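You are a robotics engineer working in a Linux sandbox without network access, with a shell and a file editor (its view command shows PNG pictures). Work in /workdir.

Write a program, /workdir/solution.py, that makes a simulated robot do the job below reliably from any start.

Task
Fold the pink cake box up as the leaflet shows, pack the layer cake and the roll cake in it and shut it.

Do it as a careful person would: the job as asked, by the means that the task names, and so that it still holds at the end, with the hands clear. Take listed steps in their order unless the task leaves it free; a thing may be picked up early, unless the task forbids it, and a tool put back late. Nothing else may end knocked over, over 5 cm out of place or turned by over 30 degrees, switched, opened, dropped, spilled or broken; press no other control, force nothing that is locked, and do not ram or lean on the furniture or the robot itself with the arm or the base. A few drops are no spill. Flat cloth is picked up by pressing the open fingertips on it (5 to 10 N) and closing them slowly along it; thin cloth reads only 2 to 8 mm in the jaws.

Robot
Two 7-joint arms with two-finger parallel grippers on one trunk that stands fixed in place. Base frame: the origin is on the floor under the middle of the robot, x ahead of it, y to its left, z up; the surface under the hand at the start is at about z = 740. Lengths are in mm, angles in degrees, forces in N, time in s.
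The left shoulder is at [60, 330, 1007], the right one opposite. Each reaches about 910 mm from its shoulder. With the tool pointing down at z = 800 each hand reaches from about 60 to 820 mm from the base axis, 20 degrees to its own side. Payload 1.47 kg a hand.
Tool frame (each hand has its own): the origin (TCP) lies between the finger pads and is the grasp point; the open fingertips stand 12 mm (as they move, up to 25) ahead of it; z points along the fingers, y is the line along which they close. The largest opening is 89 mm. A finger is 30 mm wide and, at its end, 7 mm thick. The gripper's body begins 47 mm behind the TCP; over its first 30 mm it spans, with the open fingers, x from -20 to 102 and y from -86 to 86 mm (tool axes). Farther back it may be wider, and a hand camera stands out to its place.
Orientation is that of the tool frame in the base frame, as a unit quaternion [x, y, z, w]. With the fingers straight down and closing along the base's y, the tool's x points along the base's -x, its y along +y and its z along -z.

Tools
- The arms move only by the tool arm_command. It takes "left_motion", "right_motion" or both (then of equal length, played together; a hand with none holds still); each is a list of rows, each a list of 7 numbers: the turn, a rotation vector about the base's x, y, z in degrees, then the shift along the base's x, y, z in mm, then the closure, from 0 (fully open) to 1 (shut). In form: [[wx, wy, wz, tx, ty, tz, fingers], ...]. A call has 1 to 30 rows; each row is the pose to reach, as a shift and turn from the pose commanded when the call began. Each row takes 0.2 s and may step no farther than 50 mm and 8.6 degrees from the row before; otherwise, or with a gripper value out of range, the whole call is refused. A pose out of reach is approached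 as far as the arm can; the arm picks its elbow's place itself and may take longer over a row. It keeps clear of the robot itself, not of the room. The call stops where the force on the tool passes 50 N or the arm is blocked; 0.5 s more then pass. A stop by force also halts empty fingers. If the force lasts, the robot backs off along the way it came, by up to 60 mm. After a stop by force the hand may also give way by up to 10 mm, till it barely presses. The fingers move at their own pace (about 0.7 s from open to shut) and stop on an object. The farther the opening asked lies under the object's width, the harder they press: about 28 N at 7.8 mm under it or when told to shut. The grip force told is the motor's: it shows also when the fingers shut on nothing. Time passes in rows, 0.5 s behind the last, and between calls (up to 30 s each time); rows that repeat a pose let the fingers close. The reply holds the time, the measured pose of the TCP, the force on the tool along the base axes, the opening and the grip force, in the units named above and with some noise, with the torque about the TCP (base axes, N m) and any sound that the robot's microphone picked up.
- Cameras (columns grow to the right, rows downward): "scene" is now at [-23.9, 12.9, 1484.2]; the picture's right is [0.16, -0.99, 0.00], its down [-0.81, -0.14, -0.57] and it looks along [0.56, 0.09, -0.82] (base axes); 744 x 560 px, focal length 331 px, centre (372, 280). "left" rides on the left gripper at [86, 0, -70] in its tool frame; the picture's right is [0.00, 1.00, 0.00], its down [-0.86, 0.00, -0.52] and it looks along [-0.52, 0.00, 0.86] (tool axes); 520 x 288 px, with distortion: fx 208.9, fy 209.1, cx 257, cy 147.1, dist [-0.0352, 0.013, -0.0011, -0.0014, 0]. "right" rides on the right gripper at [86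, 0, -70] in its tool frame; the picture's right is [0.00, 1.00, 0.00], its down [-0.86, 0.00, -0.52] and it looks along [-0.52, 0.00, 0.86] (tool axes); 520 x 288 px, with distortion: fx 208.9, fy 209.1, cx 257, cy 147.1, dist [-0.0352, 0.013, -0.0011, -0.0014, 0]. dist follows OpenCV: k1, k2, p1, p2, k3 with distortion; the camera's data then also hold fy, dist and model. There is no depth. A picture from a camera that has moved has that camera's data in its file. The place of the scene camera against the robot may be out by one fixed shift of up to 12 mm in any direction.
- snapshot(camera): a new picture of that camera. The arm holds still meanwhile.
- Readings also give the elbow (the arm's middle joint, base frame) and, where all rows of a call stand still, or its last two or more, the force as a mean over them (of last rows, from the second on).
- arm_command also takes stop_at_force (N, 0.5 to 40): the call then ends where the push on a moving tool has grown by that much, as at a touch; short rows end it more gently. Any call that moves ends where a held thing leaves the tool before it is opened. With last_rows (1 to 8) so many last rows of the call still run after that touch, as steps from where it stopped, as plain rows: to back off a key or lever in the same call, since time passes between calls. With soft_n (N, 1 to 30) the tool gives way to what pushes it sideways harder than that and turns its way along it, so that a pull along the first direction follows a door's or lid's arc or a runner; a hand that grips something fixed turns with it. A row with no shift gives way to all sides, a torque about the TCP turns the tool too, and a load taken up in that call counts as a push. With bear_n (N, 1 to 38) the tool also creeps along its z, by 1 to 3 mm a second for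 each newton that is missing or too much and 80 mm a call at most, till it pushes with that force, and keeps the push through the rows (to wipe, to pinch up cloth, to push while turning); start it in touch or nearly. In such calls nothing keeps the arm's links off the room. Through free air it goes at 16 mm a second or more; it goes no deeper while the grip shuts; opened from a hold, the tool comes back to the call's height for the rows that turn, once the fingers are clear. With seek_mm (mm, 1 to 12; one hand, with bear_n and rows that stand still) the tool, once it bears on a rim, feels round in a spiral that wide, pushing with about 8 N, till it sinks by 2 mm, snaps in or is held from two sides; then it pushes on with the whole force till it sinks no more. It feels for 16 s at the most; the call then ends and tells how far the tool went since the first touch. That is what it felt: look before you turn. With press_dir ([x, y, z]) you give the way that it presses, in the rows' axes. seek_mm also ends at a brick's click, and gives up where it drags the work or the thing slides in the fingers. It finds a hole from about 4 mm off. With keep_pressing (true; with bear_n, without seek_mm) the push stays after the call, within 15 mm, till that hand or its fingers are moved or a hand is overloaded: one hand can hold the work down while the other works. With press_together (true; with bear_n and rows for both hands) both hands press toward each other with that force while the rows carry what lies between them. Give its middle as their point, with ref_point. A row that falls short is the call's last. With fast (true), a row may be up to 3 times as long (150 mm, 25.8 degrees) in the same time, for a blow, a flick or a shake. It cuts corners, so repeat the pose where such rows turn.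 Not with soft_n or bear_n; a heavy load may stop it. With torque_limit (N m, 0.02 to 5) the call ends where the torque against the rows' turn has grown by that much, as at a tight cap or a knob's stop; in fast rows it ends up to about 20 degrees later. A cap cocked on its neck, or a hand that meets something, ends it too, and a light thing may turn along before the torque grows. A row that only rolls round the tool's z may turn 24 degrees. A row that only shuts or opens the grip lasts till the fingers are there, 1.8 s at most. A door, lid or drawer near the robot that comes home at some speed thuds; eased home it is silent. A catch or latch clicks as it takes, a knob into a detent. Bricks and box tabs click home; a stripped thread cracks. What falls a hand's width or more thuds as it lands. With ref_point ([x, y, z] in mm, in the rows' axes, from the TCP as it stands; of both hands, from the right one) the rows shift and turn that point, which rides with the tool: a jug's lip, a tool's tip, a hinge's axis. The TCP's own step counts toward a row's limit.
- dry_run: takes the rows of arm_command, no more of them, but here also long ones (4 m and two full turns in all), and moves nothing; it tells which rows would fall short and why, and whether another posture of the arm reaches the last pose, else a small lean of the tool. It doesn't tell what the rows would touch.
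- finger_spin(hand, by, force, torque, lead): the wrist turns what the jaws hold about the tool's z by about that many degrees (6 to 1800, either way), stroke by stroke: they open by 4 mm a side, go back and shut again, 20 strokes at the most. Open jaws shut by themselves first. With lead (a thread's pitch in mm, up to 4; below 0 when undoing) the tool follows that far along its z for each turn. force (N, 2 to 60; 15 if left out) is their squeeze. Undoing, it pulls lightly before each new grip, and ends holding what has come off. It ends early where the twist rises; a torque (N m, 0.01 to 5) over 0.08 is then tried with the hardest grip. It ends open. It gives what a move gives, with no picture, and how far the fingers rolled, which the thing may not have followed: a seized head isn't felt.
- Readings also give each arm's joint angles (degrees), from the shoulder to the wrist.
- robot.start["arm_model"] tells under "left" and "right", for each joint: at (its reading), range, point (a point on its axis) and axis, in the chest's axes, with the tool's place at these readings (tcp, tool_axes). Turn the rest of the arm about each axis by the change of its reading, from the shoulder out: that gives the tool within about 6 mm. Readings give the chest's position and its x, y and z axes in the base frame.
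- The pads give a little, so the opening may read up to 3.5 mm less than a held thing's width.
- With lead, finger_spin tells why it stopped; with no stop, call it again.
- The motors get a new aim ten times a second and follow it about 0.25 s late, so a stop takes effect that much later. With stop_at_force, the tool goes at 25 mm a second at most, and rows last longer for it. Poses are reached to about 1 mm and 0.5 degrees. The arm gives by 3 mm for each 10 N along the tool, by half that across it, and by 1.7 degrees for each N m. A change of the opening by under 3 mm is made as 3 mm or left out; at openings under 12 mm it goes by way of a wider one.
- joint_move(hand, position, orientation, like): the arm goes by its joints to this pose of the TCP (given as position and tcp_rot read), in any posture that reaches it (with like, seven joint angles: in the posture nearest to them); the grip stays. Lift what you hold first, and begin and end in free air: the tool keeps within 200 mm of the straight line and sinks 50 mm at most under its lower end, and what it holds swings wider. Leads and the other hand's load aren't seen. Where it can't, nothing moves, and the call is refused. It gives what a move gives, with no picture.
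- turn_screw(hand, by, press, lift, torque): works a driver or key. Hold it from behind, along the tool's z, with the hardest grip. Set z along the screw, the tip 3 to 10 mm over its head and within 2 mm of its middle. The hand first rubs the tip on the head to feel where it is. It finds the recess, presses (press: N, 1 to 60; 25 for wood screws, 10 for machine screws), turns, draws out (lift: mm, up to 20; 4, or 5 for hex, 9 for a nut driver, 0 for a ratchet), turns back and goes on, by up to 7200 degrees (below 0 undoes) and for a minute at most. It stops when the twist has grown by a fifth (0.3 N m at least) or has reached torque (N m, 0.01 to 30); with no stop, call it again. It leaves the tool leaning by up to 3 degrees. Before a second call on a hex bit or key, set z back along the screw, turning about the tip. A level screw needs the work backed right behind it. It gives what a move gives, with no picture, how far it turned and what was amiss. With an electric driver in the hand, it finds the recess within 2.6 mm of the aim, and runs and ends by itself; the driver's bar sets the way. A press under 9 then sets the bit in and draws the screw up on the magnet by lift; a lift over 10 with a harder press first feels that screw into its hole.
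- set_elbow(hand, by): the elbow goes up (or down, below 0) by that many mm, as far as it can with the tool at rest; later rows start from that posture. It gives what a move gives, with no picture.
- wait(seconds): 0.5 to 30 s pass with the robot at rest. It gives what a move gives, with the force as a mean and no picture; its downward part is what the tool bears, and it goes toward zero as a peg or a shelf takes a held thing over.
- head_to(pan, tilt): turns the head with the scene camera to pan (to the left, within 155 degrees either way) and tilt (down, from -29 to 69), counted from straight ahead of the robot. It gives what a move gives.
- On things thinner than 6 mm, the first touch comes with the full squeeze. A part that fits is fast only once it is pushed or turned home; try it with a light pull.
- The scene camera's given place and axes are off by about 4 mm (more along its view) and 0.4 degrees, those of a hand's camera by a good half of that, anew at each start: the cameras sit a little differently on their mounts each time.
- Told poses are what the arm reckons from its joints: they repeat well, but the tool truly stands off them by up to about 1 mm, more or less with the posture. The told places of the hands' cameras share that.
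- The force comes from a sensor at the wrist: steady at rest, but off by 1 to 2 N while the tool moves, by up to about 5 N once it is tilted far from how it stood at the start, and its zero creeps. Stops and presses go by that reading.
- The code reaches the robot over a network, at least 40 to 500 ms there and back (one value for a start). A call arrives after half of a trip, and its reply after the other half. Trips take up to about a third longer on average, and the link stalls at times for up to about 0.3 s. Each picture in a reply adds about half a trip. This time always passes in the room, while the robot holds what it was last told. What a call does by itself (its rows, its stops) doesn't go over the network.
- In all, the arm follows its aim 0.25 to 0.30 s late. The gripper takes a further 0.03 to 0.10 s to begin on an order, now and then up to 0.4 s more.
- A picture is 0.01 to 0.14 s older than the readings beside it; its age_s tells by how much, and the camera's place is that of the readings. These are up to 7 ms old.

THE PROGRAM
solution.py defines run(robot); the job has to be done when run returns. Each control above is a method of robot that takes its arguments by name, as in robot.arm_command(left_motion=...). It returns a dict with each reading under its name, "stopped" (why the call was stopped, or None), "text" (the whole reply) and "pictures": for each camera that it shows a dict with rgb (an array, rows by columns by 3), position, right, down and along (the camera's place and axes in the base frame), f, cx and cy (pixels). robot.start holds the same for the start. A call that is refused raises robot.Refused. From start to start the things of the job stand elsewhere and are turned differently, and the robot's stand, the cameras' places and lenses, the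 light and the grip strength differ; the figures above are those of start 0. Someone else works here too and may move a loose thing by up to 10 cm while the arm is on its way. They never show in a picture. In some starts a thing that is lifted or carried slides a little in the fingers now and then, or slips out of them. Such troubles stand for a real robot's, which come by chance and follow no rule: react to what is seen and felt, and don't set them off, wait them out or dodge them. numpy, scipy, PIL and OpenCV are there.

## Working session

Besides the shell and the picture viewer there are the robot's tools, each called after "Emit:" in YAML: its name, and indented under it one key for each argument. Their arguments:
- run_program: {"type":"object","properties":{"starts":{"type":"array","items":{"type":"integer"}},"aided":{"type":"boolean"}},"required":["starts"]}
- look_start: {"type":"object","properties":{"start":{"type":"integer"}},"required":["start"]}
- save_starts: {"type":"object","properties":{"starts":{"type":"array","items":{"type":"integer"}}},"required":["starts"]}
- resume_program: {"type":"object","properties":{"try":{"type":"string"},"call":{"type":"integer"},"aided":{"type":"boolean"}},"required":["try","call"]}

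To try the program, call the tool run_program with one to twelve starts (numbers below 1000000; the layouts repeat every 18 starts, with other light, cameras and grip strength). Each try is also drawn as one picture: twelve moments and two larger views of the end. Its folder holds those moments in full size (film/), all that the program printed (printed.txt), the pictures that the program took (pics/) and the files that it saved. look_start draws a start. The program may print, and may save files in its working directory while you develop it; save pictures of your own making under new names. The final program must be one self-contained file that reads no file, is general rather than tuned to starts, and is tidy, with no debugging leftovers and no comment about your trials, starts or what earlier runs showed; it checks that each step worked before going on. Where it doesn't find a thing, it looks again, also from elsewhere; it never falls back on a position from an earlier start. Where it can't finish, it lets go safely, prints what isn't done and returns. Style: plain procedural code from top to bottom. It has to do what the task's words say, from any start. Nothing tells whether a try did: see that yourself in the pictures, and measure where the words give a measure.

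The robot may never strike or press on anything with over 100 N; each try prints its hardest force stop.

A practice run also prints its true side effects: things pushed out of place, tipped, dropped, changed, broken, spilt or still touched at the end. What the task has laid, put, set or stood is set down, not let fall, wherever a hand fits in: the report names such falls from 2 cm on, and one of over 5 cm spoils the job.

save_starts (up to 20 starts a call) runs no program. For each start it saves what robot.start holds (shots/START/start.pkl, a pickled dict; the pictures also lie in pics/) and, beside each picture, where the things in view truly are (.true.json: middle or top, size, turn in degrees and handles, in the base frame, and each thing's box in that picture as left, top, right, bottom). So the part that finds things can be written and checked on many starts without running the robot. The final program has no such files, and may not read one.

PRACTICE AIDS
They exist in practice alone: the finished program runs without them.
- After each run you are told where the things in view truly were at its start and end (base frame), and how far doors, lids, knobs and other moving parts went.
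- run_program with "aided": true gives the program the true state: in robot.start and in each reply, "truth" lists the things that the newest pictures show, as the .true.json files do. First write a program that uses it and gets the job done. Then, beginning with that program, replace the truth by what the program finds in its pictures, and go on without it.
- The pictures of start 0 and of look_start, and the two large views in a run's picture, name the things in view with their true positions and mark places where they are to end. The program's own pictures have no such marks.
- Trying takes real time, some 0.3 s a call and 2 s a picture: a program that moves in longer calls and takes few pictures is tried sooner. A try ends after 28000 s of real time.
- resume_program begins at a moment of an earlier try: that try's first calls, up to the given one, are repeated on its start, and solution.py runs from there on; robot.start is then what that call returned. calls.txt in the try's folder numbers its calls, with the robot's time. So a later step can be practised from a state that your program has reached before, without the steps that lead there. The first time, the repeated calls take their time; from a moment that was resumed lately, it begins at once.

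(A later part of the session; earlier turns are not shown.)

Emit:
run_program:
  starts: [314,316,317,318,319,320,321,322,323,326,332,333]
  aided: true

```text
start 314: the program ran to its end; ended at 779 s after 305 calls; force stops 0; side effects: none; picture: runs/145_start314/film.png
truly, at the start (base frame, mm): pink cake box middle [504.0, -22.0, 741.0], turned -111.0 degrees; layer cake middle [657.0, 383.0, 769.0], turned -27.0 degrees; pink cake box inside top [507.0, -23.0, 742.0], turned -111.0 degrees; roll cake middle [612.0, -313.0, 769.0], turned -51.0 degrees
truly, at the end (base frame, mm): pink cake box right outer wall middle [436.0, -96.0, 770.0], turned to 89.5 degrees (shut 90.0, open 0.0); pink cake box left outer wall middle [440.0, 96.0, 770.0], turned to 89.5 degrees (shut 90.0, open 0.0)
truly, parts that move: pink cake box left front ear turns from 90 (shut) to 0 (open) degrees: -0 at the start, -14.6 to 165.4 on the way, 89.6 at the end; pink cake box right inner wall turns from 90 (shut) to 0 (open) degrees: 0 at the start, 0 to 105.1 on the way, 90.5 at the end; pink cake box right wall top turns from 90 (shut) to 0 (open) degrees: 0 at the start, -0.2 to 103.9 on the way, 88.8 at the end; pink cake box right outer wall turns from 90 (shut) to 0 (open) degrees: 0 at the start, 0 to 90.4 on the way, 89.5 at the end; pink cake box right front ear turns from 90 (shut) to 0 (open) degrees: -0 at the start, -14.6 to 165 on the way, 89.6 at the end; pink cake box right back ear turns from 90 (shut) to 0 (open) degrees: 0 at the start, -2.4 to 164 on the way, 89.6 at the end; pink cake box back wall turns from 90 (shut) to 0 (open) degrees: -0 at the start, -1.7 to 91.3 on the way, 91.1 at the end; pink cake box left outer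 wall turns from 90 (shut) to 0 (open) degrees: 0 at the start, -0.6 to 90.5 on the way, 89.5 at the end
The box is folded, packed and shut.
done layer [37.  -1.4 -1. ] roll  [-24.   -0.4   0. ]

start 316: the program ran to its end; ended at 737 s after 297 calls; force stops 0; side effects: none; picture: runs/145_start316/film.png
truly, at the start (base frame, mm): pink cake box middle [459.0, -34.0, 741.0], turned -64.0 degrees; layer cake middle [636.0, 352.0, 769.0], turned -112.0 degrees; pink cake box inside top [463.0, -32.0, 742.0], turned -64.0 degrees; roll cake middle [673.0, -283.0, 769.0], turned 68.0 degrees
truly, at the end (base frame, mm): pink cake box right outer wall middle [419.0, -95.0, 770.0], turned to 89.5 degrees (shut 90.0, open 0.0); pink cake box left outer wall middle [428.0, 97.0, 770.0], turned to 89.5 degrees (shut 90.0, open 0.0)
truly, parts that move: pink cake box left inner wall turns from 90 (shut) to 0 (open) degrees: 0 at the start, 0 to 106.3 on the way, 90.6 at the end; pink cake box left wall top turns from 90 (shut) to 0 (open) degrees: 0 at the start, -0.1 to 102.3 on the way, 88.7 at the end; pink cake box right front ear turns from 90 (shut) to 0 (open) degrees: -0 at the start, -12.5 to 167.1 on the way, 89.6 at the end; pink cake box right inner wall turns from 90 (shut) to 0 (open) degrees: 0 at the start, 0 to 105.2 on the way, 90.2 at the end; pink cake box right wall top turns from 90 (shut) to 0 (open) degrees: 0 at the start, -0.1 to 103.6 on the way, 89 at the end; pink cake box right outer wall turns from 90 (shut) to 0 (open) degrees: 0 at the start, 0 to 90.4 on the way, 89.5 at the end; pink cake box back wall turns from 90 (shut) to 0 (open) degrees: -0 at the start, -1.7 to 91.3 on the way, 91.1 at the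 end; pink cake box left outer wall turns from 90 (shut) to 0 (open) degrees: 0 at the start, -0.8 to 90.5 on the way, 89.5 at the end
The box is folded, packed and shut.
done layer [36.  -0.7 -1. ] roll  [-27.2   4.1  -1. ]

start 317: the program ran to its end; ended at 890 s after 306 calls; force stops 0; side effects: none; picture: runs/145_start317/film.png
truly, at the start (base frame, mm): pink cake box middle [448.0, -61.0, 741.0], turned -58.0 degrees; layer cake middle [550.0, 293.0, 769.0], turned 99.0 degrees; pink cake box inside top [451.0, -59.0, 742.0], turned -58.0 degrees; roll cake middle [561.0, -373.0, 769.0], turned 14.0 degrees; pink cake box left back ear middle [461.0, 91.0, 741.0], turned to 0.0 degrees (shut 90.0, open 0.0); pink cake box left wall top middle [365.0, 72.0, 741.0], turned to 0.0 degrees (shut 90.0, open 0.0); pink cake box left outer wall middle [382.0, 45.0, 741.0], turned to 0.0 degrees (shut 90.0, open 0.0); pink cake box left lid wing middle [548.0, 131.0, 741.0], turned to 0.0 degrees (shut 90.0, open 0.0); pink cake box left inner wall middle [349.0, 98.0, 741.0], turned to 0.0 degrees (shut 90.0, open 0.0); pink cake box back wall middle [526.0, -12.0, 741.0], turned to -0.0 degrees (shut 90.0, open 0.0); pink cake box lid middle [604.0, 37.0, 741.0], turned to 0.0 degrees (shut 90.0, open 0.0); pink cake box right front ear middle [435.0, -212.0, 741.0], turned to -0.0 degrees (shut 90.0, open 0.0); pink cake box left front ear middle [306.0, -6.0, 741.0], turned to -0.0 degrees (shut 90.0, open 0.0); black work board middle [550.0, 293.0, 746.0], turned 99.0 degrees; pink cake box right wall top middle [530.0, -193.0, 741.0], turned to 0.0 degrees (shut 90.0, open 0.0); pink cake box right inner wall middle [547.0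, -219.0, 741.0], turned to 0.0 degrees (shut 90.0, open 0.0)
truly, at the end (base frame, mm): pink cake box right outer wall middle [444.0, -98.0, 770.0], turned to 89.5 degrees (shut 90.0, open 0.0); pink cake box left outer wall middle [446.0, 94.0, 770.0], turned to 89.5 degrees (shut 90.0, open 0.0)
truly, parts that move: pink cake box left back ear turns from 90 (shut) to 0 (open) degrees: 0 at the start, -1.2 to 163.4 on the way, 89.6 at the end; pink cake box left wall top turns from 90 (shut) to 0 (open) degrees: 0 at the start, -0.1 to 103.2 on the way, 88.1 at the end; pink cake box left outer wall turns from 90 (shut) to 0 (open) degrees: 0 at the start, -0.9 to 90.5 on the way, 89.5 at the end; pink cake box left lid wing turns from 90 (shut) to 0 (open) degrees: 0 at the start, 0 to 161.7 on the way, 96.6 at the end; pink cake box left inner wall turns from 90 (shut) to 0 (open) degrees: 0 at the start, 0 to 105.3 on the way, 91.2 at the end; pink cake box back wall turns from 90 (shut) to 0 (open) degrees: -0 at the start, -1.7 to 91.3 on the way, 90.9 at the end; pink cake box lid turns from 90 (shut) to 0 (open) degrees: 0 at the start, -5.1 to 91.1 on the way, 91.1 at the end; pink cake box right front ear turns from 90 (shut) to 0 (open) degrees: -0 at the start, -18 to 164.5 on the way, 89.6 at the end
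The box is folded, packed and shut.
done layer [39.8  9.7  0. ] roll  [-22.   -0.4   1. ]

start 318: the program ran to its end; ended at 752 s after 310 calls; force stops 0; side effects: none; picture: runs/145_start318/film.png
truly, at the start (base frame, mm): pink cake box middle [494.0, 118.0, 741.0], turned -109.0 degrees; layer cake middle [633.0, 423.0, 769.0], turned -23.0 degrees; pink cake box inside top [498.0, 117.0, 742.0], turned -109.0 degrees; roll cake middle [572.0, -272.0, 769.0], turned -15.0 degrees; pink cake box right inner wall middle [434.0, -59.0, 741.0], turned to 0.0 degrees (shut 90.0, open 0.0); pink cake box right wall top middle [444.0, -30.0, 741.0], turned to 0.0 degrees (shut 90.0, open 0.0); pink cake box right outer wall middle [454.0, 0.0, 741.0], turned to 0.0 degrees (shut 90.0, open 0.0); pink cake box right back ear middle [542.0, -26.0, 741.0], turned to 0.0 degrees (shut 90.0, open 0.0); pink cake box right front ear middle [369.0, 32.0, 741.0], turned to -0.0 degrees (shut 90.0, open 0.0); pink cake box left front ear middle [446.0, 262.0, 741.0], turned to -0.0 degrees (shut 90.0, open 0.0); pink cake box front wall middle [407.0, 147.0, 741.0], turned to 0.0 degrees (shut 90.0, open 0.0); pink cake box right lid wing middle [636.0, -45.0, 741.0], turned to 0.0 degrees (shut 90.0, open 0.0); pink cake box left outer wall middle [534.0, 237.0, 741.0], turned to 0.0 degrees (shut 90.0, open 0.0); pink cake box left wall top middle [544.0, 266.0, 741.0], turned to 0.0 degrees (shut 90.0, open 0.0); red work board middle [572.0, -272.0, 746.0], turned -15.0 degrees; pink cake box back wall middle [582.0, 89.0, 741.0], turned to -0.0 degrees (shut 90.0, open 0.0)
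truly, at the end (base frame, mm): pink cake box right outer wall middle [433.0, -99.0, 770.0], turned to 89.5 degrees (shut 90.0, open 0.0); pink cake box left outer wall middle [436.0, 93.0, 770.0], turned to 89.5 degrees (shut 90.0, open 0.0)
truly, parts that move: pink cake box right inner wall turns from 90 (shut) to 0 (open) degrees: 0 at the start, 0 to 107 on the way, 91.2 at the end; pink cake box right wall top turns from 90 (shut) to 0 (open) degrees: 0 at the start, -0.2 to 103.5 on the way, 88.1 at the end; pink cake box right outer wall turns from 90 (shut) to 0 (open) degrees: 0 at the start, 0 to 90.5 on the way, 89.5 at the end; pink cake box right back ear turns from 90 (shut) to 0 (open) degrees: 0 at the start, -2.4 to 163.5 on the way, 89.6 at the end; pink cake box right front ear turns from 90 (shut) to 0 (open) degrees: -0 at the start, -12.5 to 166.3 on the way, 89.6 at the end; pink cake box left front ear turns from 90 (shut) to 0 (open) degrees: -0 at the start, -12.5 to 163 on the way, 89.6 at the end; pink cake box front wall turns from 90 (shut) to 0 (open) degrees: 0 at the start, 0 to 144 on the way, 89.4 at the end; pink cake box right lid wing turns from 90 (shut) to 0 (open) degrees: 0 at the start, 0 to 164.8 on the way, 98.3 at the end
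The box is folded, packed and shut.
done layer [39.9  3.7  0. ] roll  [-22.    0.6   0. ]

start 319: the program ran to its end; ended at 914 s after 330 calls; force stops 0; side effects: layer cake broken; picture: runs/145_start319/film.png
truly, at the start (base frame, mm): pink cake box middle [447.0, -61.0, 741.0], turned -110.0 degrees; layer cake middle [680.0, 242.0, 769.0], turned -165.0 degrees; pink cake box inside top [451.0, -63.0, 742.0], turned -110.0 degrees; roll cake middle [637.0, -284.0, 771.0], turned 15.0 degrees
truly, at the end (base frame, mm): pink cake box right outer wall middle [439.0, -96.0, 770.0], turned to 89.5 degrees (shut 90.0, open 0.0); pink cake box left outer wall middle [444.0, 96.0, 770.0], turned to 89.5 degrees (shut 90.0, open 0.0)
truly, parts that move: pink cake box left front ear turns from 90 (shut) to 0 (open) degrees: 0 at the start, -14.2 to 162.9 on the way, 89.6 at the end; pink cake box right inner wall turns from 90 (shut) to 0 (open) degrees: 0 at the start, 0 to 107.1 on the way, 90.5 at the end; pink cake box right wall top turns from 90 (shut) to 0 (open) degrees: 0 at the start, -0.2 to 103.4 on the way, 88.7 at the end; pink cake box right outer wall turns from 90 (shut) to 0 (open) degrees: -0 at the start, -0 to 90.5 on the way, 89.5 at the end; pink cake box right back ear turns from 90 (shut) to 0 (open) degrees: -0 at the start, -2.5 to 162.8 on the way, 89.6 at the end; pink cake box right front ear turns from 90 (shut) to 0 (open) degrees: -0 at the start, -14.2 to 165.6 on the way, 89.6 at the end; pink cake box right lid wing turns from 90 (shut) to 0 (open) degrees: -0.1 at the start, -0.1 to 164.3 on the way, 98.3 at the end; pink cake box back wall turns from 90 (shut) to 0 (open) degrees: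 0 at the start, -1.7 to 91.3 on the way, 91.3 at the end
The box is folded, packed and shut.
done layer [36.5 14.3  0. ] roll  [-21.9  -3.8   0. ]

start 320: the program ran to its end; ended at 816 s after 360 calls; force stops 0; side effects: layer cake broken; picture: runs/145_start320/film.png
truly, at the start (base frame, mm): pink cake box middle [516.0, -43.0, 741.0], turned -80.0 degrees; layer cake middle [698.0, 249.0, 769.0], turned 117.0 degrees; pink cake box inside top [520.0, -43.0, 742.0], turned -80.0 degrees; roll cake middle [633.0, -381.0, 769.0], turned -122.0 degrees; pink cake box left inner wall middle [483.0, 141.0, 741.0], turned to 0.0 degrees (shut 90.0, open 0.0); pink cake box left wall top middle [489.0, 111.0, 741.0], turned to 0.0 degrees (shut 90.0, open 0.0); pink cake box left outer wall middle [494.0, 80.0, 741.0], turned to 0.0 degrees (shut 90.0, open 0.0); pink cake box left front ear middle [405.0, 61.0, 741.0], turned to -0.0 degrees (shut 90.0, open 0.0); pink cake box right front ear middle [447.0, -179.0, 741.0], turned to -0.0 degrees (shut 90.0, open 0.0); pink cake box left back ear middle [584.0, 92.0, 741.0], turned to 0.0 degrees (shut 90.0, open 0.0); pink cake box right inner wall middle [548.0, -228.0, 741.0], turned to 0.0 degrees (shut 90.0, open 0.0); pink cake box right wall top middle [543.0, -197.0, 741.0], turned to 0.0 degrees (shut 90.0, open 0.0); pink cake box right outer wall middle [537.0, -167.0, 741.0], turned to 0.0 degrees (shut 90.0, open 0.0); pink cake box front wall middle [425.0, -59.0, 741.0], turned to 0.0 degrees (shut 90.0, open 0.0); pink cake box back wall middle [607.0, -27.0, 741.0], turned to -0.0 degrees (shut 90.0, open 0.0); pink cake box left lid wing middle [680.0, 97.0, 741.0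], turned to 0.0 degrees (shut 90.0, open 0.0)
truly, at the end (base frame, mm): pink cake box right outer wall middle [463.0, -95.0, 770.0], turned to 89.5 degrees (shut 90.0, open 0.0); pink cake box left outer wall middle [469.0, 97.0, 770.0], turned to 89.5 degrees (shut 90.0, open 0.0)
truly, parts that move: pink cake box left inner wall turns from 90 (shut) to 0 (open) degrees: 0 at the start, 0 to 105.8 on the way, 91.5 at the end; pink cake box left wall top turns from 90 (shut) to 0 (open) degrees: 0 at the start, -0.1 to 100.8 on the way, 87.8 at the end; pink cake box left outer wall turns from 90 (shut) to 0 (open) degrees: 0 at the start, 0 to 90.5 on the way, 89.5 at the end; pink cake box left front ear turns from 90 (shut) to 0 (open) degrees: -0 at the start, -16.9 to 164.9 on the way, 89.6 at the end; pink cake box right front ear turns from 90 (shut) to 0 (open) degrees: -0 at the start, -16.9 to 163.1 on the way, 89.6 at the end; pink cake box left back ear turns from 90 (shut) to 0 (open) degrees: 0 at the start, -1.2 to 164.6 on the way, 89.6 at the end; pink cake box right inner wall turns from 90 (shut) to 0 (open) degrees: 0 at the start, 0 to 107 on the way, 90.9 at the end; pink cake box right wall top turns from 90 (shut) to 0 (open) degrees: 0 at the start, -0.1 to 103.7 on the way, 88.4 at the end
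Trouble while trying to pack the layer cake: stopped in row 16 (left hand): the held thing left the tool; the commanded pose is now the measured one
The layer cake has given in the grip and may keep a dent.
The box is folded, packed and shut.
done layer [41.9  3.5  3. ] roll  [-19.1   1.3   1. ]

start 321: the program ran to its end; ended at 796 s after 298 calls; force stops 0; side effects: none; picture: runs/145_start321/film.png
truly, at the start (base frame, mm): pink cake box middle [395.0, -30.0, 741.0], turned -79.0 degrees; layer cake middle [528.0, 333.0, 769.0], turned 39.0 degrees; pink cake box inside top [399.0, -29.0, 742.0], turned -79.0 degrees; roll cake middle [599.0, -320.0, 769.0], turned 43.0 degrees; pink cake box left back ear middle [460.0, 108.0, 741.0], turned to 0.0 degrees (shut 90.0, open 0.0); black work board middle [528.0, 333.0, 746.0], turned 39.0 degrees; pink cake box left lid wing middle [556.0, 114.0, 741.0], turned to 0.0 degrees (shut 90.0, open 0.0); pink cake box left inner wall middle [358.0, 154.0, 741.0], turned to 0.0 degrees (shut 90.0, open 0.0); pink cake box left wall top middle [364.0, 123.0, 741.0], turned to 0.0 degrees (shut 90.0, open 0.0); pink cake box left outer wall middle [370.0, 93.0, 741.0], turned to 0.0 degrees (shut 90.0, open 0.0); pink cake box lid middle [575.0, 7.0, 741.0], turned to 0.0 degrees (shut 90.0, open 0.0); pink cake box back wall middle [486.0, -11.0, 741.0], turned to -0.0 degrees (shut 90.0, open 0.0); pink cake box right inner wall middle [432.0, -213.0, 741.0], turned to 0.0 degrees (shut 90.0, open 0.0); pink cake box right wall top middle [426.0, -183.0, 741.0], turned to 0.0 degrees (shut 90.0, open 0.0); pink cake box left front ear middle [282.0, 72.0, 741.0], turned to -0.0 degrees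 (shut 90.0, open 0.0); pink cake box right outer wall middle [420.0, -152.0, 741.0], turned to 0.0 degrees (shut 90.0, open 0.0)
truly, at the end (base frame, mm): pink cake box right outer wall middle [437.0, -96.0, 770.0], turned to 89.5 degrees (shut 90.0, open 0.0); pink cake box left outer wall middle [443.0, 96.0, 770.0], turned to 89.5 degrees (shut 90.0, open 0.0)
truly, parts that move: pink cake box left back ear turns from 90 (shut) to 0 (open) degrees: 0 at the start, -1.2 to 161.2 on the way, 89.6 at the end; pink cake box left lid wing turns from 90 (shut) to 0 (open) degrees: 0 at the start, 0 to 163.2 on the way, 97.4 at the end; pink cake box left inner wall turns from 90 (shut) to 0 (open) degrees: 0 at the start, 0 to 106.2 on the way, 91.2 at the end; pink cake box left wall top turns from 90 (shut) to 0 (open) degrees: 0 at the start, -0.1 to 103.2 on the way, 88 at the end; pink cake box left outer wall turns from 90 (shut) to 0 (open) degrees: 0 at the start, -0.6 to 90.5 on the way, 89.5 at the end; pink cake box lid turns from 90 (shut) to 0 (open) degrees: 0 at the start, -5 to 90.8 on the way, 90.8 at the end; pink cake box back wall turns from 90 (shut) to 0 (open) degrees: -0 at the start, -1.6 to 91.3 on the way, 91.1 at the end; pink cake box right inner wall turns from 90 (shut) to 0 (open) degrees: 0 at the start, 0 to 106.3 on the way, 90.7 at the end
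The box is folded, packed and shut.
done layer [36.   0.3 -1. ] roll  [-22.2   4.2   1. ]

start 322: the program ran to its end; ended at 924 s after 329 calls; force stops 0; side effects: layer cake broken; picture: runs/145_start322/film.png
truly, at the start (base frame, mm): pink cake box middle [539.0, 96.0, 741.0], turned -58.0 degrees; layer cake middle [681.0, 433.0, 769.0], turned -65.0 degrees; pink cake box inside top [542.0, 98.0, 742.0], turned -58.0 degrees; roll cake middle [705.0, -133.0, 769.0], turned 30.0 degrees; pink cake box left inner wall middle [439.0, 255.0, 741.0], turned to 0.0 degrees (shut 90.0, open 0.0); pink cake box left wall top middle [456.0, 228.0, 741.0], turned to 0.0 degrees (shut 90.0, open 0.0); pink cake box left back ear middle [551.0, 247.0, 741.0], turned to 0.0 degrees (shut 90.0, open 0.0); pink cake box left outer wall middle [472.0, 202.0, 741.0], turned to 0.0 degrees (shut 90.0, open 0.0); pink cake box left lid wing middle [639.0, 287.0, 741.0], turned to 0.0 degrees (shut 90.0, open 0.0); pink cake box left front ear middle [397.0, 151.0, 741.0], turned to -0.0 degrees (shut 90.0, open 0.0); pink cake box back wall middle [617.0, 145.0, 741.0], turned to -0.0 degrees (shut 90.0, open 0.0); black work board middle [681.0, 433.0, 746.0], turned -65.0 degrees; pink cake box lid middle [695.0, 193.0, 741.0], turned to 0.0 degrees (shut 90.0, open 0.0); pink cake box front wall middle [460.0, 47.0, 741.0], turned to 0.0 degrees (shut 90.0, open 0.0); pink cake box tuck flap middle [769.0, 240.0, 741.0], turned to -0.0 degrees (shut 90.0, open 0.0)
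truly, at the end (base frame, mm): pink cake box right outer wall middle [448.0, -94.0, 770.0], turned to 89.5 degrees (shut 90.0, open 0.0); pink cake box left outer wall middle [463.0, 98.0, 770.0], turned to 89.5 degrees (shut 90.0, open 0.0)
truly, parts that move: pink cake box left inner wall turns from 90 (shut) to 0 (open) degrees: 0 at the start, 0 to 107.7 on the way, 92 at the end; pink cake box left wall top turns from 90 (shut) to 0 (open) degrees: 0 at the start, 0 to 103.6 on the way, 87.3 at the end; pink cake box left back ear turns from 90 (shut) to 0 (open) degrees: 0 at the start, -1.2 to 161.2 on the way, 89.6 at the end; pink cake box left outer wall turns from 90 (shut) to 0 (open) degrees: 0 at the start, -0.6 to 90.5 on the way, 89.5 at the end; pink cake box left lid wing turns from 90 (shut) to 0 (open) degrees: 0 at the start, 0 to 161.7 on the way, 96.5 at the end; pink cake box left front ear turns from 90 (shut) to 0 (open) degrees: -0 at the start, -14.7 to 162.9 on the way, 89.6 at the end; pink cake box back wall turns from 90 (shut) to 0 (open) degrees: -0 at the start, -1.7 to 91.3 on the way, 91.1 at the end; pink cake box lid turns from 90 (shut) to 0 (open) degrees: 0 at the start, -5.9 to 90.8 on the way, 90.8 at the end
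Trouble while trying to pack the layer cake: stopped in row 15 (left hand): the held thing left the tool; the commanded pose is now the measured one
The box is folded, packed and shut.
done layer [40.8  7.4 -3. ] roll  [-21.2   5.3  -3. ]

start 323: the program ran to its end; ended at 779 s after 300 calls; force stops 0; side effects: none; picture: runs/145_start323/film.png
truly, at the start (base frame, mm): pink cake box middle [503.0, 43.0, 741.0], turned -119.0 degrees; layer cake middle [611.0, 385.0, 769.0], turned 62.0 degrees; pink cake box inside top [506.0, 41.0, 742.0], turned -119.0 degrees; roll cake middle [650.0, -285.0, 769.0], turned 110.0 degrees; pink cake box left front ear middle [481.0, 194.0, 741.0], turned to -0.0 degrees (shut 90.0, open 0.0); pink cake box front wall middle [422.0, 87.0, 741.0], turned to 0.0 degrees (shut 90.0, open 0.0); pink cake box left outer wall middle [563.0, 153.0, 741.0], turned to 0.0 degrees (shut 90.0, open 0.0); pink cake box left wall top middle [578.0, 180.0, 741.0], turned to 0.0 degrees (shut 90.0, open 0.0); pink cake box left inner wall middle [592.0, 208.0, 741.0], turned to 0.0 degrees (shut 90.0, open 0.0); bread plate middle [520.0, -1000.0, 795.0], turned 0.0 degrees; black work board middle [611.0, 385.0, 746.0], turned 62.0 degrees; pink cake box right front ear middle [365.0, -20.0, 741.0], turned to -0.0 degrees (shut 90.0, open 0.0); pink cake box left back ear middle [641.0, 107.0, 741.0], turned to 0.0 degrees (shut 90.0, open 0.0); pink cake box back wall middle [584.0, -1.0, 741.0], turned to -0.0 degrees (shut 90.0, open 0.0)
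truly, at the end (base frame, mm): pink cake box right outer wall middle [458.0, -100.0, 770.0], turned to 89.5 degrees (shut 90.0, open 0.0); pink cake box left outer wall middle [465.0, 92.0, 770.0], turned to 89.5 degrees (shut 90.0, open 0.0)
truly, parts that move: pink cake box left front ear turns from 90 (shut) to 0 (open) degrees: -0 at the start, -13.4 to 159.5 on the way, 89.6 at the end; pink cake box front wall turns from 90 (shut) to 0 (open) degrees: 0 at the start, 0 to 144.4 on the way, 89.4 at the end; pink cake box left outer wall turns from 90 (shut) to 0 (open) degrees: 0 at the start, -0.4 to 90.5 on the way, 89.5 at the end; pink cake box left wall top turns from 90 (shut) to 0 (open) degrees: 0 at the start, -0.1 to 100.6 on the way, 88.8 at the end; pink cake box left inner wall turns from 90 (shut) to 0 (open) degrees: 0 at the start, 0 to 106.2 on the way, 90.5 at the end; pink cake box right front ear turns from 90 (shut) to 0 (open) degrees: -0 at the start, -13.4 to 164.4 on the way, 89.6 at the end; pink cake box left back ear turns from 90 (shut) to 0 (open) degrees: 0 at the start, -1.3 to 163 on the way, 89.6 at the end; pink cake box back wall turns from 90 (shut) to 0 (open) degrees: -0 at the start, -1.7 to 91.3 on the way, 91 at the end
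The box is folded, packed and shut.
done layer [40.7 10.4  0. ] roll  [-19.3   7.3   0. ]

start 326: the program ran to its end; ended at 800 s after 324 calls; force stops 0; side effects: none; picture: runs/145_start326/film.png
truly, at the start (base frame, mm): pink cake box middle [411.0, 98.0, 741.0], turned -60.0 degrees; layer cake middle [604.0, 328.0, 771.0], turned 33.0 degrees; pink cake box inside top [414.0, 100.0, 742.0], turned -60.0 degrees; roll cake middle [608.0, -270.0, 769.0], turned -143.0 degrees; pink cake box left back ear middle [428.0, 249.0, 741.0], turned to 0.0 degrees (shut 90.0, open 0.0); pink cake box left outer wall middle [348.0, 206.0, 741.0], turned to 0.0 degrees (shut 90.0, open 0.0); pink cake box left wall top middle [332.0, 233.0, 741.0], turned to 0.0 degrees (shut 90.0, open 0.0); pink cake box left inner wall middle [316.0, 259.0, 741.0], turned to 0.0 degrees (shut 90.0, open 0.0); pink cake box left lid wing middle [516.0, 287.0, 741.0], turned to -0.0 degrees (shut 90.0, open 0.0); pink cake box back wall middle [491.0, 145.0, 741.0], turned to 0.0 degrees (shut 90.0, open 0.0); pink cake box right front ear middle [394.0, -53.0, 741.0], turned to -0.0 degrees (shut 90.0, open 0.0); pink cake box left front ear middle [271.0, 157.0, 741.0], turned to 0.0 degrees (shut 90.0, open 0.0); pink cake box right inner wall middle [506.0, -63.0, 741.0], turned to -0.0 degrees (shut 90.0, open 0.0); pink cake box right wall top middle [490.0, -37.0, 741.0], turned to -0.0 degrees (shut 90.0, open 0.0); pink cake box right outer wall middle [474.0, -10.0, 741.0], turned to -0.0 degrees (shut 90.0, open 0.0); pink cake box lid middle [570.0, 191.0, 741.0], turned to -0.1 degrees (shut 90.0, open 0.0)
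truly, at the end (base frame, mm): pink cake box right outer wall middle [434.0, -98.0, 770.0], turned to 89.5 degrees (shut 90.0, open 0.0); pink cake box left outer wall middle [433.0, 94.0, 770.0], turned to 89.5 degrees (shut 90.0, open 0.0)
truly, parts that move: pink cake box left back ear turns from 90 (shut) to 0 (open) degrees: 0 at the start, -1.2 to 159.2 on the way, 89.6 at the end; pink cake box left outer wall turns from 90 (shut) to 0 (open) degrees: 0 at the start, -0.7 to 90.5 on the way, 89.5 at the end; pink cake box left wall top turns from 90 (shut) to 0 (open) degrees: 0 at the start, -0.1 to 103.3 on the way, 88.5 at the end; pink cake box left inner wall turns from 90 (shut) to 0 (open) degrees: 0 at the start, 0 to 106.2 on the way, 90.8 at the end; pink cake box left lid wing turns from 90 (shut) to 0 (open) degrees: -0 at the start, -0 to 163.4 on the way, 97.5 at the end; pink cake box back wall turns from 90 (shut) to 0 (open) degrees: 0 at the start, -1.7 to 91.3 on the way, 91 at the end; pink cake box right front ear turns from 90 (shut) to 0 (open) degrees: -0 at the start, -12.8 to 164.2 on the way, 89.6 at the end; pink cake box left front ear turns from 90 (shut) to 0 (open) degrees: 0 at the start, -12.8 to 165.7 on the way, 89.6 at the end
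The box is folded, packed and shut.
done layer [32. -2.  1.] roll  [-29.   3.   0.]

start 332: the program ran to its end; ended at 715 s after 297 calls; force stops 0; side effects: none; picture: runs/145_start332/film.png
truly, at the start (base frame, mm): pink cake box middle [504.0, -22.0, 741.0], turned -111.0 degrees; layer cake middle [657.0, 383.0, 769.0], turned -27.0 degrees; pink cake box inside top [507.0, -23.0, 742.0], turned -111.0 degrees; roll cake middle [612.0, -313.0, 769.0], turned -51.0 degrees; pink cake box left inner wall middle [570.0, 153.0, 741.0], turned to 0.0 degrees (shut 90.0, open 0.0); pink cake box left wall top middle [559.0, 124.0, 741.0], turned to 0.0 degrees (shut 90.0, open 0.0); pink cake box right inner wall middle [437.0, -197.0, 741.0], turned to 0.0 degrees (shut 90.0, open 0.0); pink cake box left outer wall middle [548.0, 95.0, 741.0], turned to 0.0 degrees (shut 90.0, open 0.0); pink cake box right wall top middle [448.0, -168.0, 741.0], turned to 0.0 degrees (shut 90.0, open 0.0); pink cake box right back ear middle [546.0, -168.0, 741.0], turned to 0.0 degrees (shut 90.0, open 0.0); pink cake box left front ear middle [461.0, 124.0, 741.0], turned to -0.0 degrees (shut 90.0, open 0.0); pink cake box right outer wall middle [459.0, -139.0, 741.0], turned to 0.0 degrees (shut 90.0, open 0.0); red work board middle [612.0, -313.0, 746.0], turned -51.0 degrees; pink cake box left back ear middle [632.0, 60.0, 741.0], turned to 0.0 degrees (shut 90.0, open 0.0); pink cake box right lid wing middle [639.0, -190.0, 741.0], turned to 0.0 degrees (shut 90.0, open 0.0); pink cake box right front ear middle [375.0, -104.0, 741.0], turned to -0.0 degrees (shut 90.0, open 0.0)
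truly, at the end (base frame, mm): pink cake box left outer wall middle [435.0, 102.0, 770.0], turned to 89.5 degrees (shut 90.0, open 0.0); pink cake box right outer wall middle [434.0, -90.0, 770.0], turned to 89.5 degrees (shut 90.0, open 0.0)
truly, parts that move: pink cake box left inner wall turns from 90 (shut) to 0 (open) degrees: 0 at the start, 0 to 108 on the way, 90.2 at the end; pink cake box left wall top turns from 90 (shut) to 0 (open) degrees: 0 at the start, -0.1 to 103.4 on the way, 89.1 at the end; pink cake box right inner wall turns from 90 (shut) to 0 (open) degrees: 0 at the start, 0 to 104.9 on the way, 91.3 at the end; pink cake box left outer wall turns from 90 (shut) to 0 (open) degrees: 0 at the start, 0 to 90.5 on the way, 89.5 at the end; pink cake box right wall top turns from 90 (shut) to 0 (open) degrees: 0 at the start, -0.1 to 103.7 on the way, 88 at the end; pink cake box right back ear turns from 90 (shut) to 0 (open) degrees: 0 at the start, -2.6 to 164.3 on the way, 89.6 at the end; pink cake box left front ear turns from 90 (shut) to 0 (open) degrees: -0 at the start, -14.9 to 172 on the way, 89.6 at the end; pink cake box right outer wall turns from 90 (shut) to 0 (open) degrees: 0 at the start, 0 to 90.5 on the way, 89.5 at the end
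The box is folded, packed and shut.
done layer [41. -5.  0.] roll  [-20.   1.   1.]

start 333: the program ran to its end; ended at 803 s after 302 calls; force stops 0; side effects: none; picture: runs/145_start333/film.png
truly, at the start (base frame, mm): pink cake box middle [377.0, 116.0, 741.0], turned -81.0 degrees; layer cake middle [523.0, 374.0, 769.0], turned 102.0 degrees; pink cake box inside top [381.0, 117.0, 742.0], turned -81.0 degrees; roll cake middle [607.0, -270.0, 769.0], turned 150.0 degrees; pink cake box left outer wall middle [358.0, 239.0, 741.0], turned to 0.0 degrees (shut 90.0, open 0.0); pink cake box left wall top middle [353.0, 270.0, 741.0], turned to 0.0 degrees (shut 90.0, open 0.0); pink cake box left back ear middle [448.0, 250.0, 741.0], turned to 0.0 degrees (shut 90.0, open 0.0); pink cake box left inner wall middle [348.0, 301.0, 741.0], turned to 0.0 degrees (shut 90.0, open 0.0); pink cake box left front ear middle [268.0, 222.0, 741.0], turned to -0.0 degrees (shut 90.0, open 0.0); pink cake box back wall middle [469.0, 130.0, 741.0], turned to -0.0 degrees (shut 90.0, open 0.0); pink cake box left lid wing middle [544.0, 253.0, 741.0], turned to 0.0 degrees (shut 90.0, open 0.0); black work board middle [523.0, 374.0, 746.0], turned 102.0 degrees; pink cake box front wall middle [286.0, 102.0, 741.0], turned to 0.0 degrees (shut 90.0, open 0.0); pink cake box lid middle [559.0, 145.0, 741.0], turned to 0.0 degrees (shut 90.0, open 0.0); pink cake box right outer wall middle [397.0, -8.0, 741.0], turned to 0.0 degrees (shut 90.0, open 0.0); pink cake box right back ear middle [486.0, 10.0, 741.0], turned to 0.0 degrees (shut 90.0, open 0.0)
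truly, at the end (base frame, mm): pink cake box left outer wall middle [431.0, 107.0, 770.0], turned to 89.5 degrees (shut 90.0, open 0.0); pink cake box right outer wall middle [435.0, -85.0, 770.0], turned to 89.5 degrees (shut 90.0, open 0.0)
truly, parts that move: pink cake box left outer wall turns from 90 (shut) to 0 (open) degrees: 0 at the start, -0.7 to 90.4 on the way, 89.5 at the end; pink cake box left wall top turns from 90 (shut) to 0 (open) degrees: 0 at the start, -0.1 to 101.3 on the way, 88 at the end; pink cake box left back ear turns from 90 (shut) to 0 (open) degrees: 0 at the start, -1.2 to 160.6 on the way, 89.6 at the end; pink cake box left inner wall turns from 90 (shut) to 0 (open) degrees: 0 at the start, 0 to 106.6 on the way, 91.3 at the end; pink cake box left front ear turns from 90 (shut) to 0 (open) degrees: -0 at the start, -12.9 to 163.9 on the way, 89.6 at the end; pink cake box back wall turns from 90 (shut) to 0 (open) degrees: -0 at the start, -1.6 to 91.3 on the way, 91.1 at the end; pink cake box left lid wing turns from 90 (shut) to 0 (open) degrees: 0 at the start, 0 to 166.2 on the way, 99.2 at the end; pink cake box front wall turns from 90 (shut) to 0 (open) degrees: 0 at the start, 0 to 144 on the way, 89.3 at the end
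The box is folded, packed and shut.
done layer [41.1  4.3  0. ] roll  [-20.9   4.4   1. ]
```

```bash
cd /workdir; ls runs | tail -20
```

```text
144_start308
144_start309
144_start310
144_start311
144_start312
144_start313
144_start314
144_start315
145_start314
145_start316
145_start317
145_start318
145_start319
145_start320
145_start321
145_start322
145_start323
145_start326
145_start332
145_start333
```

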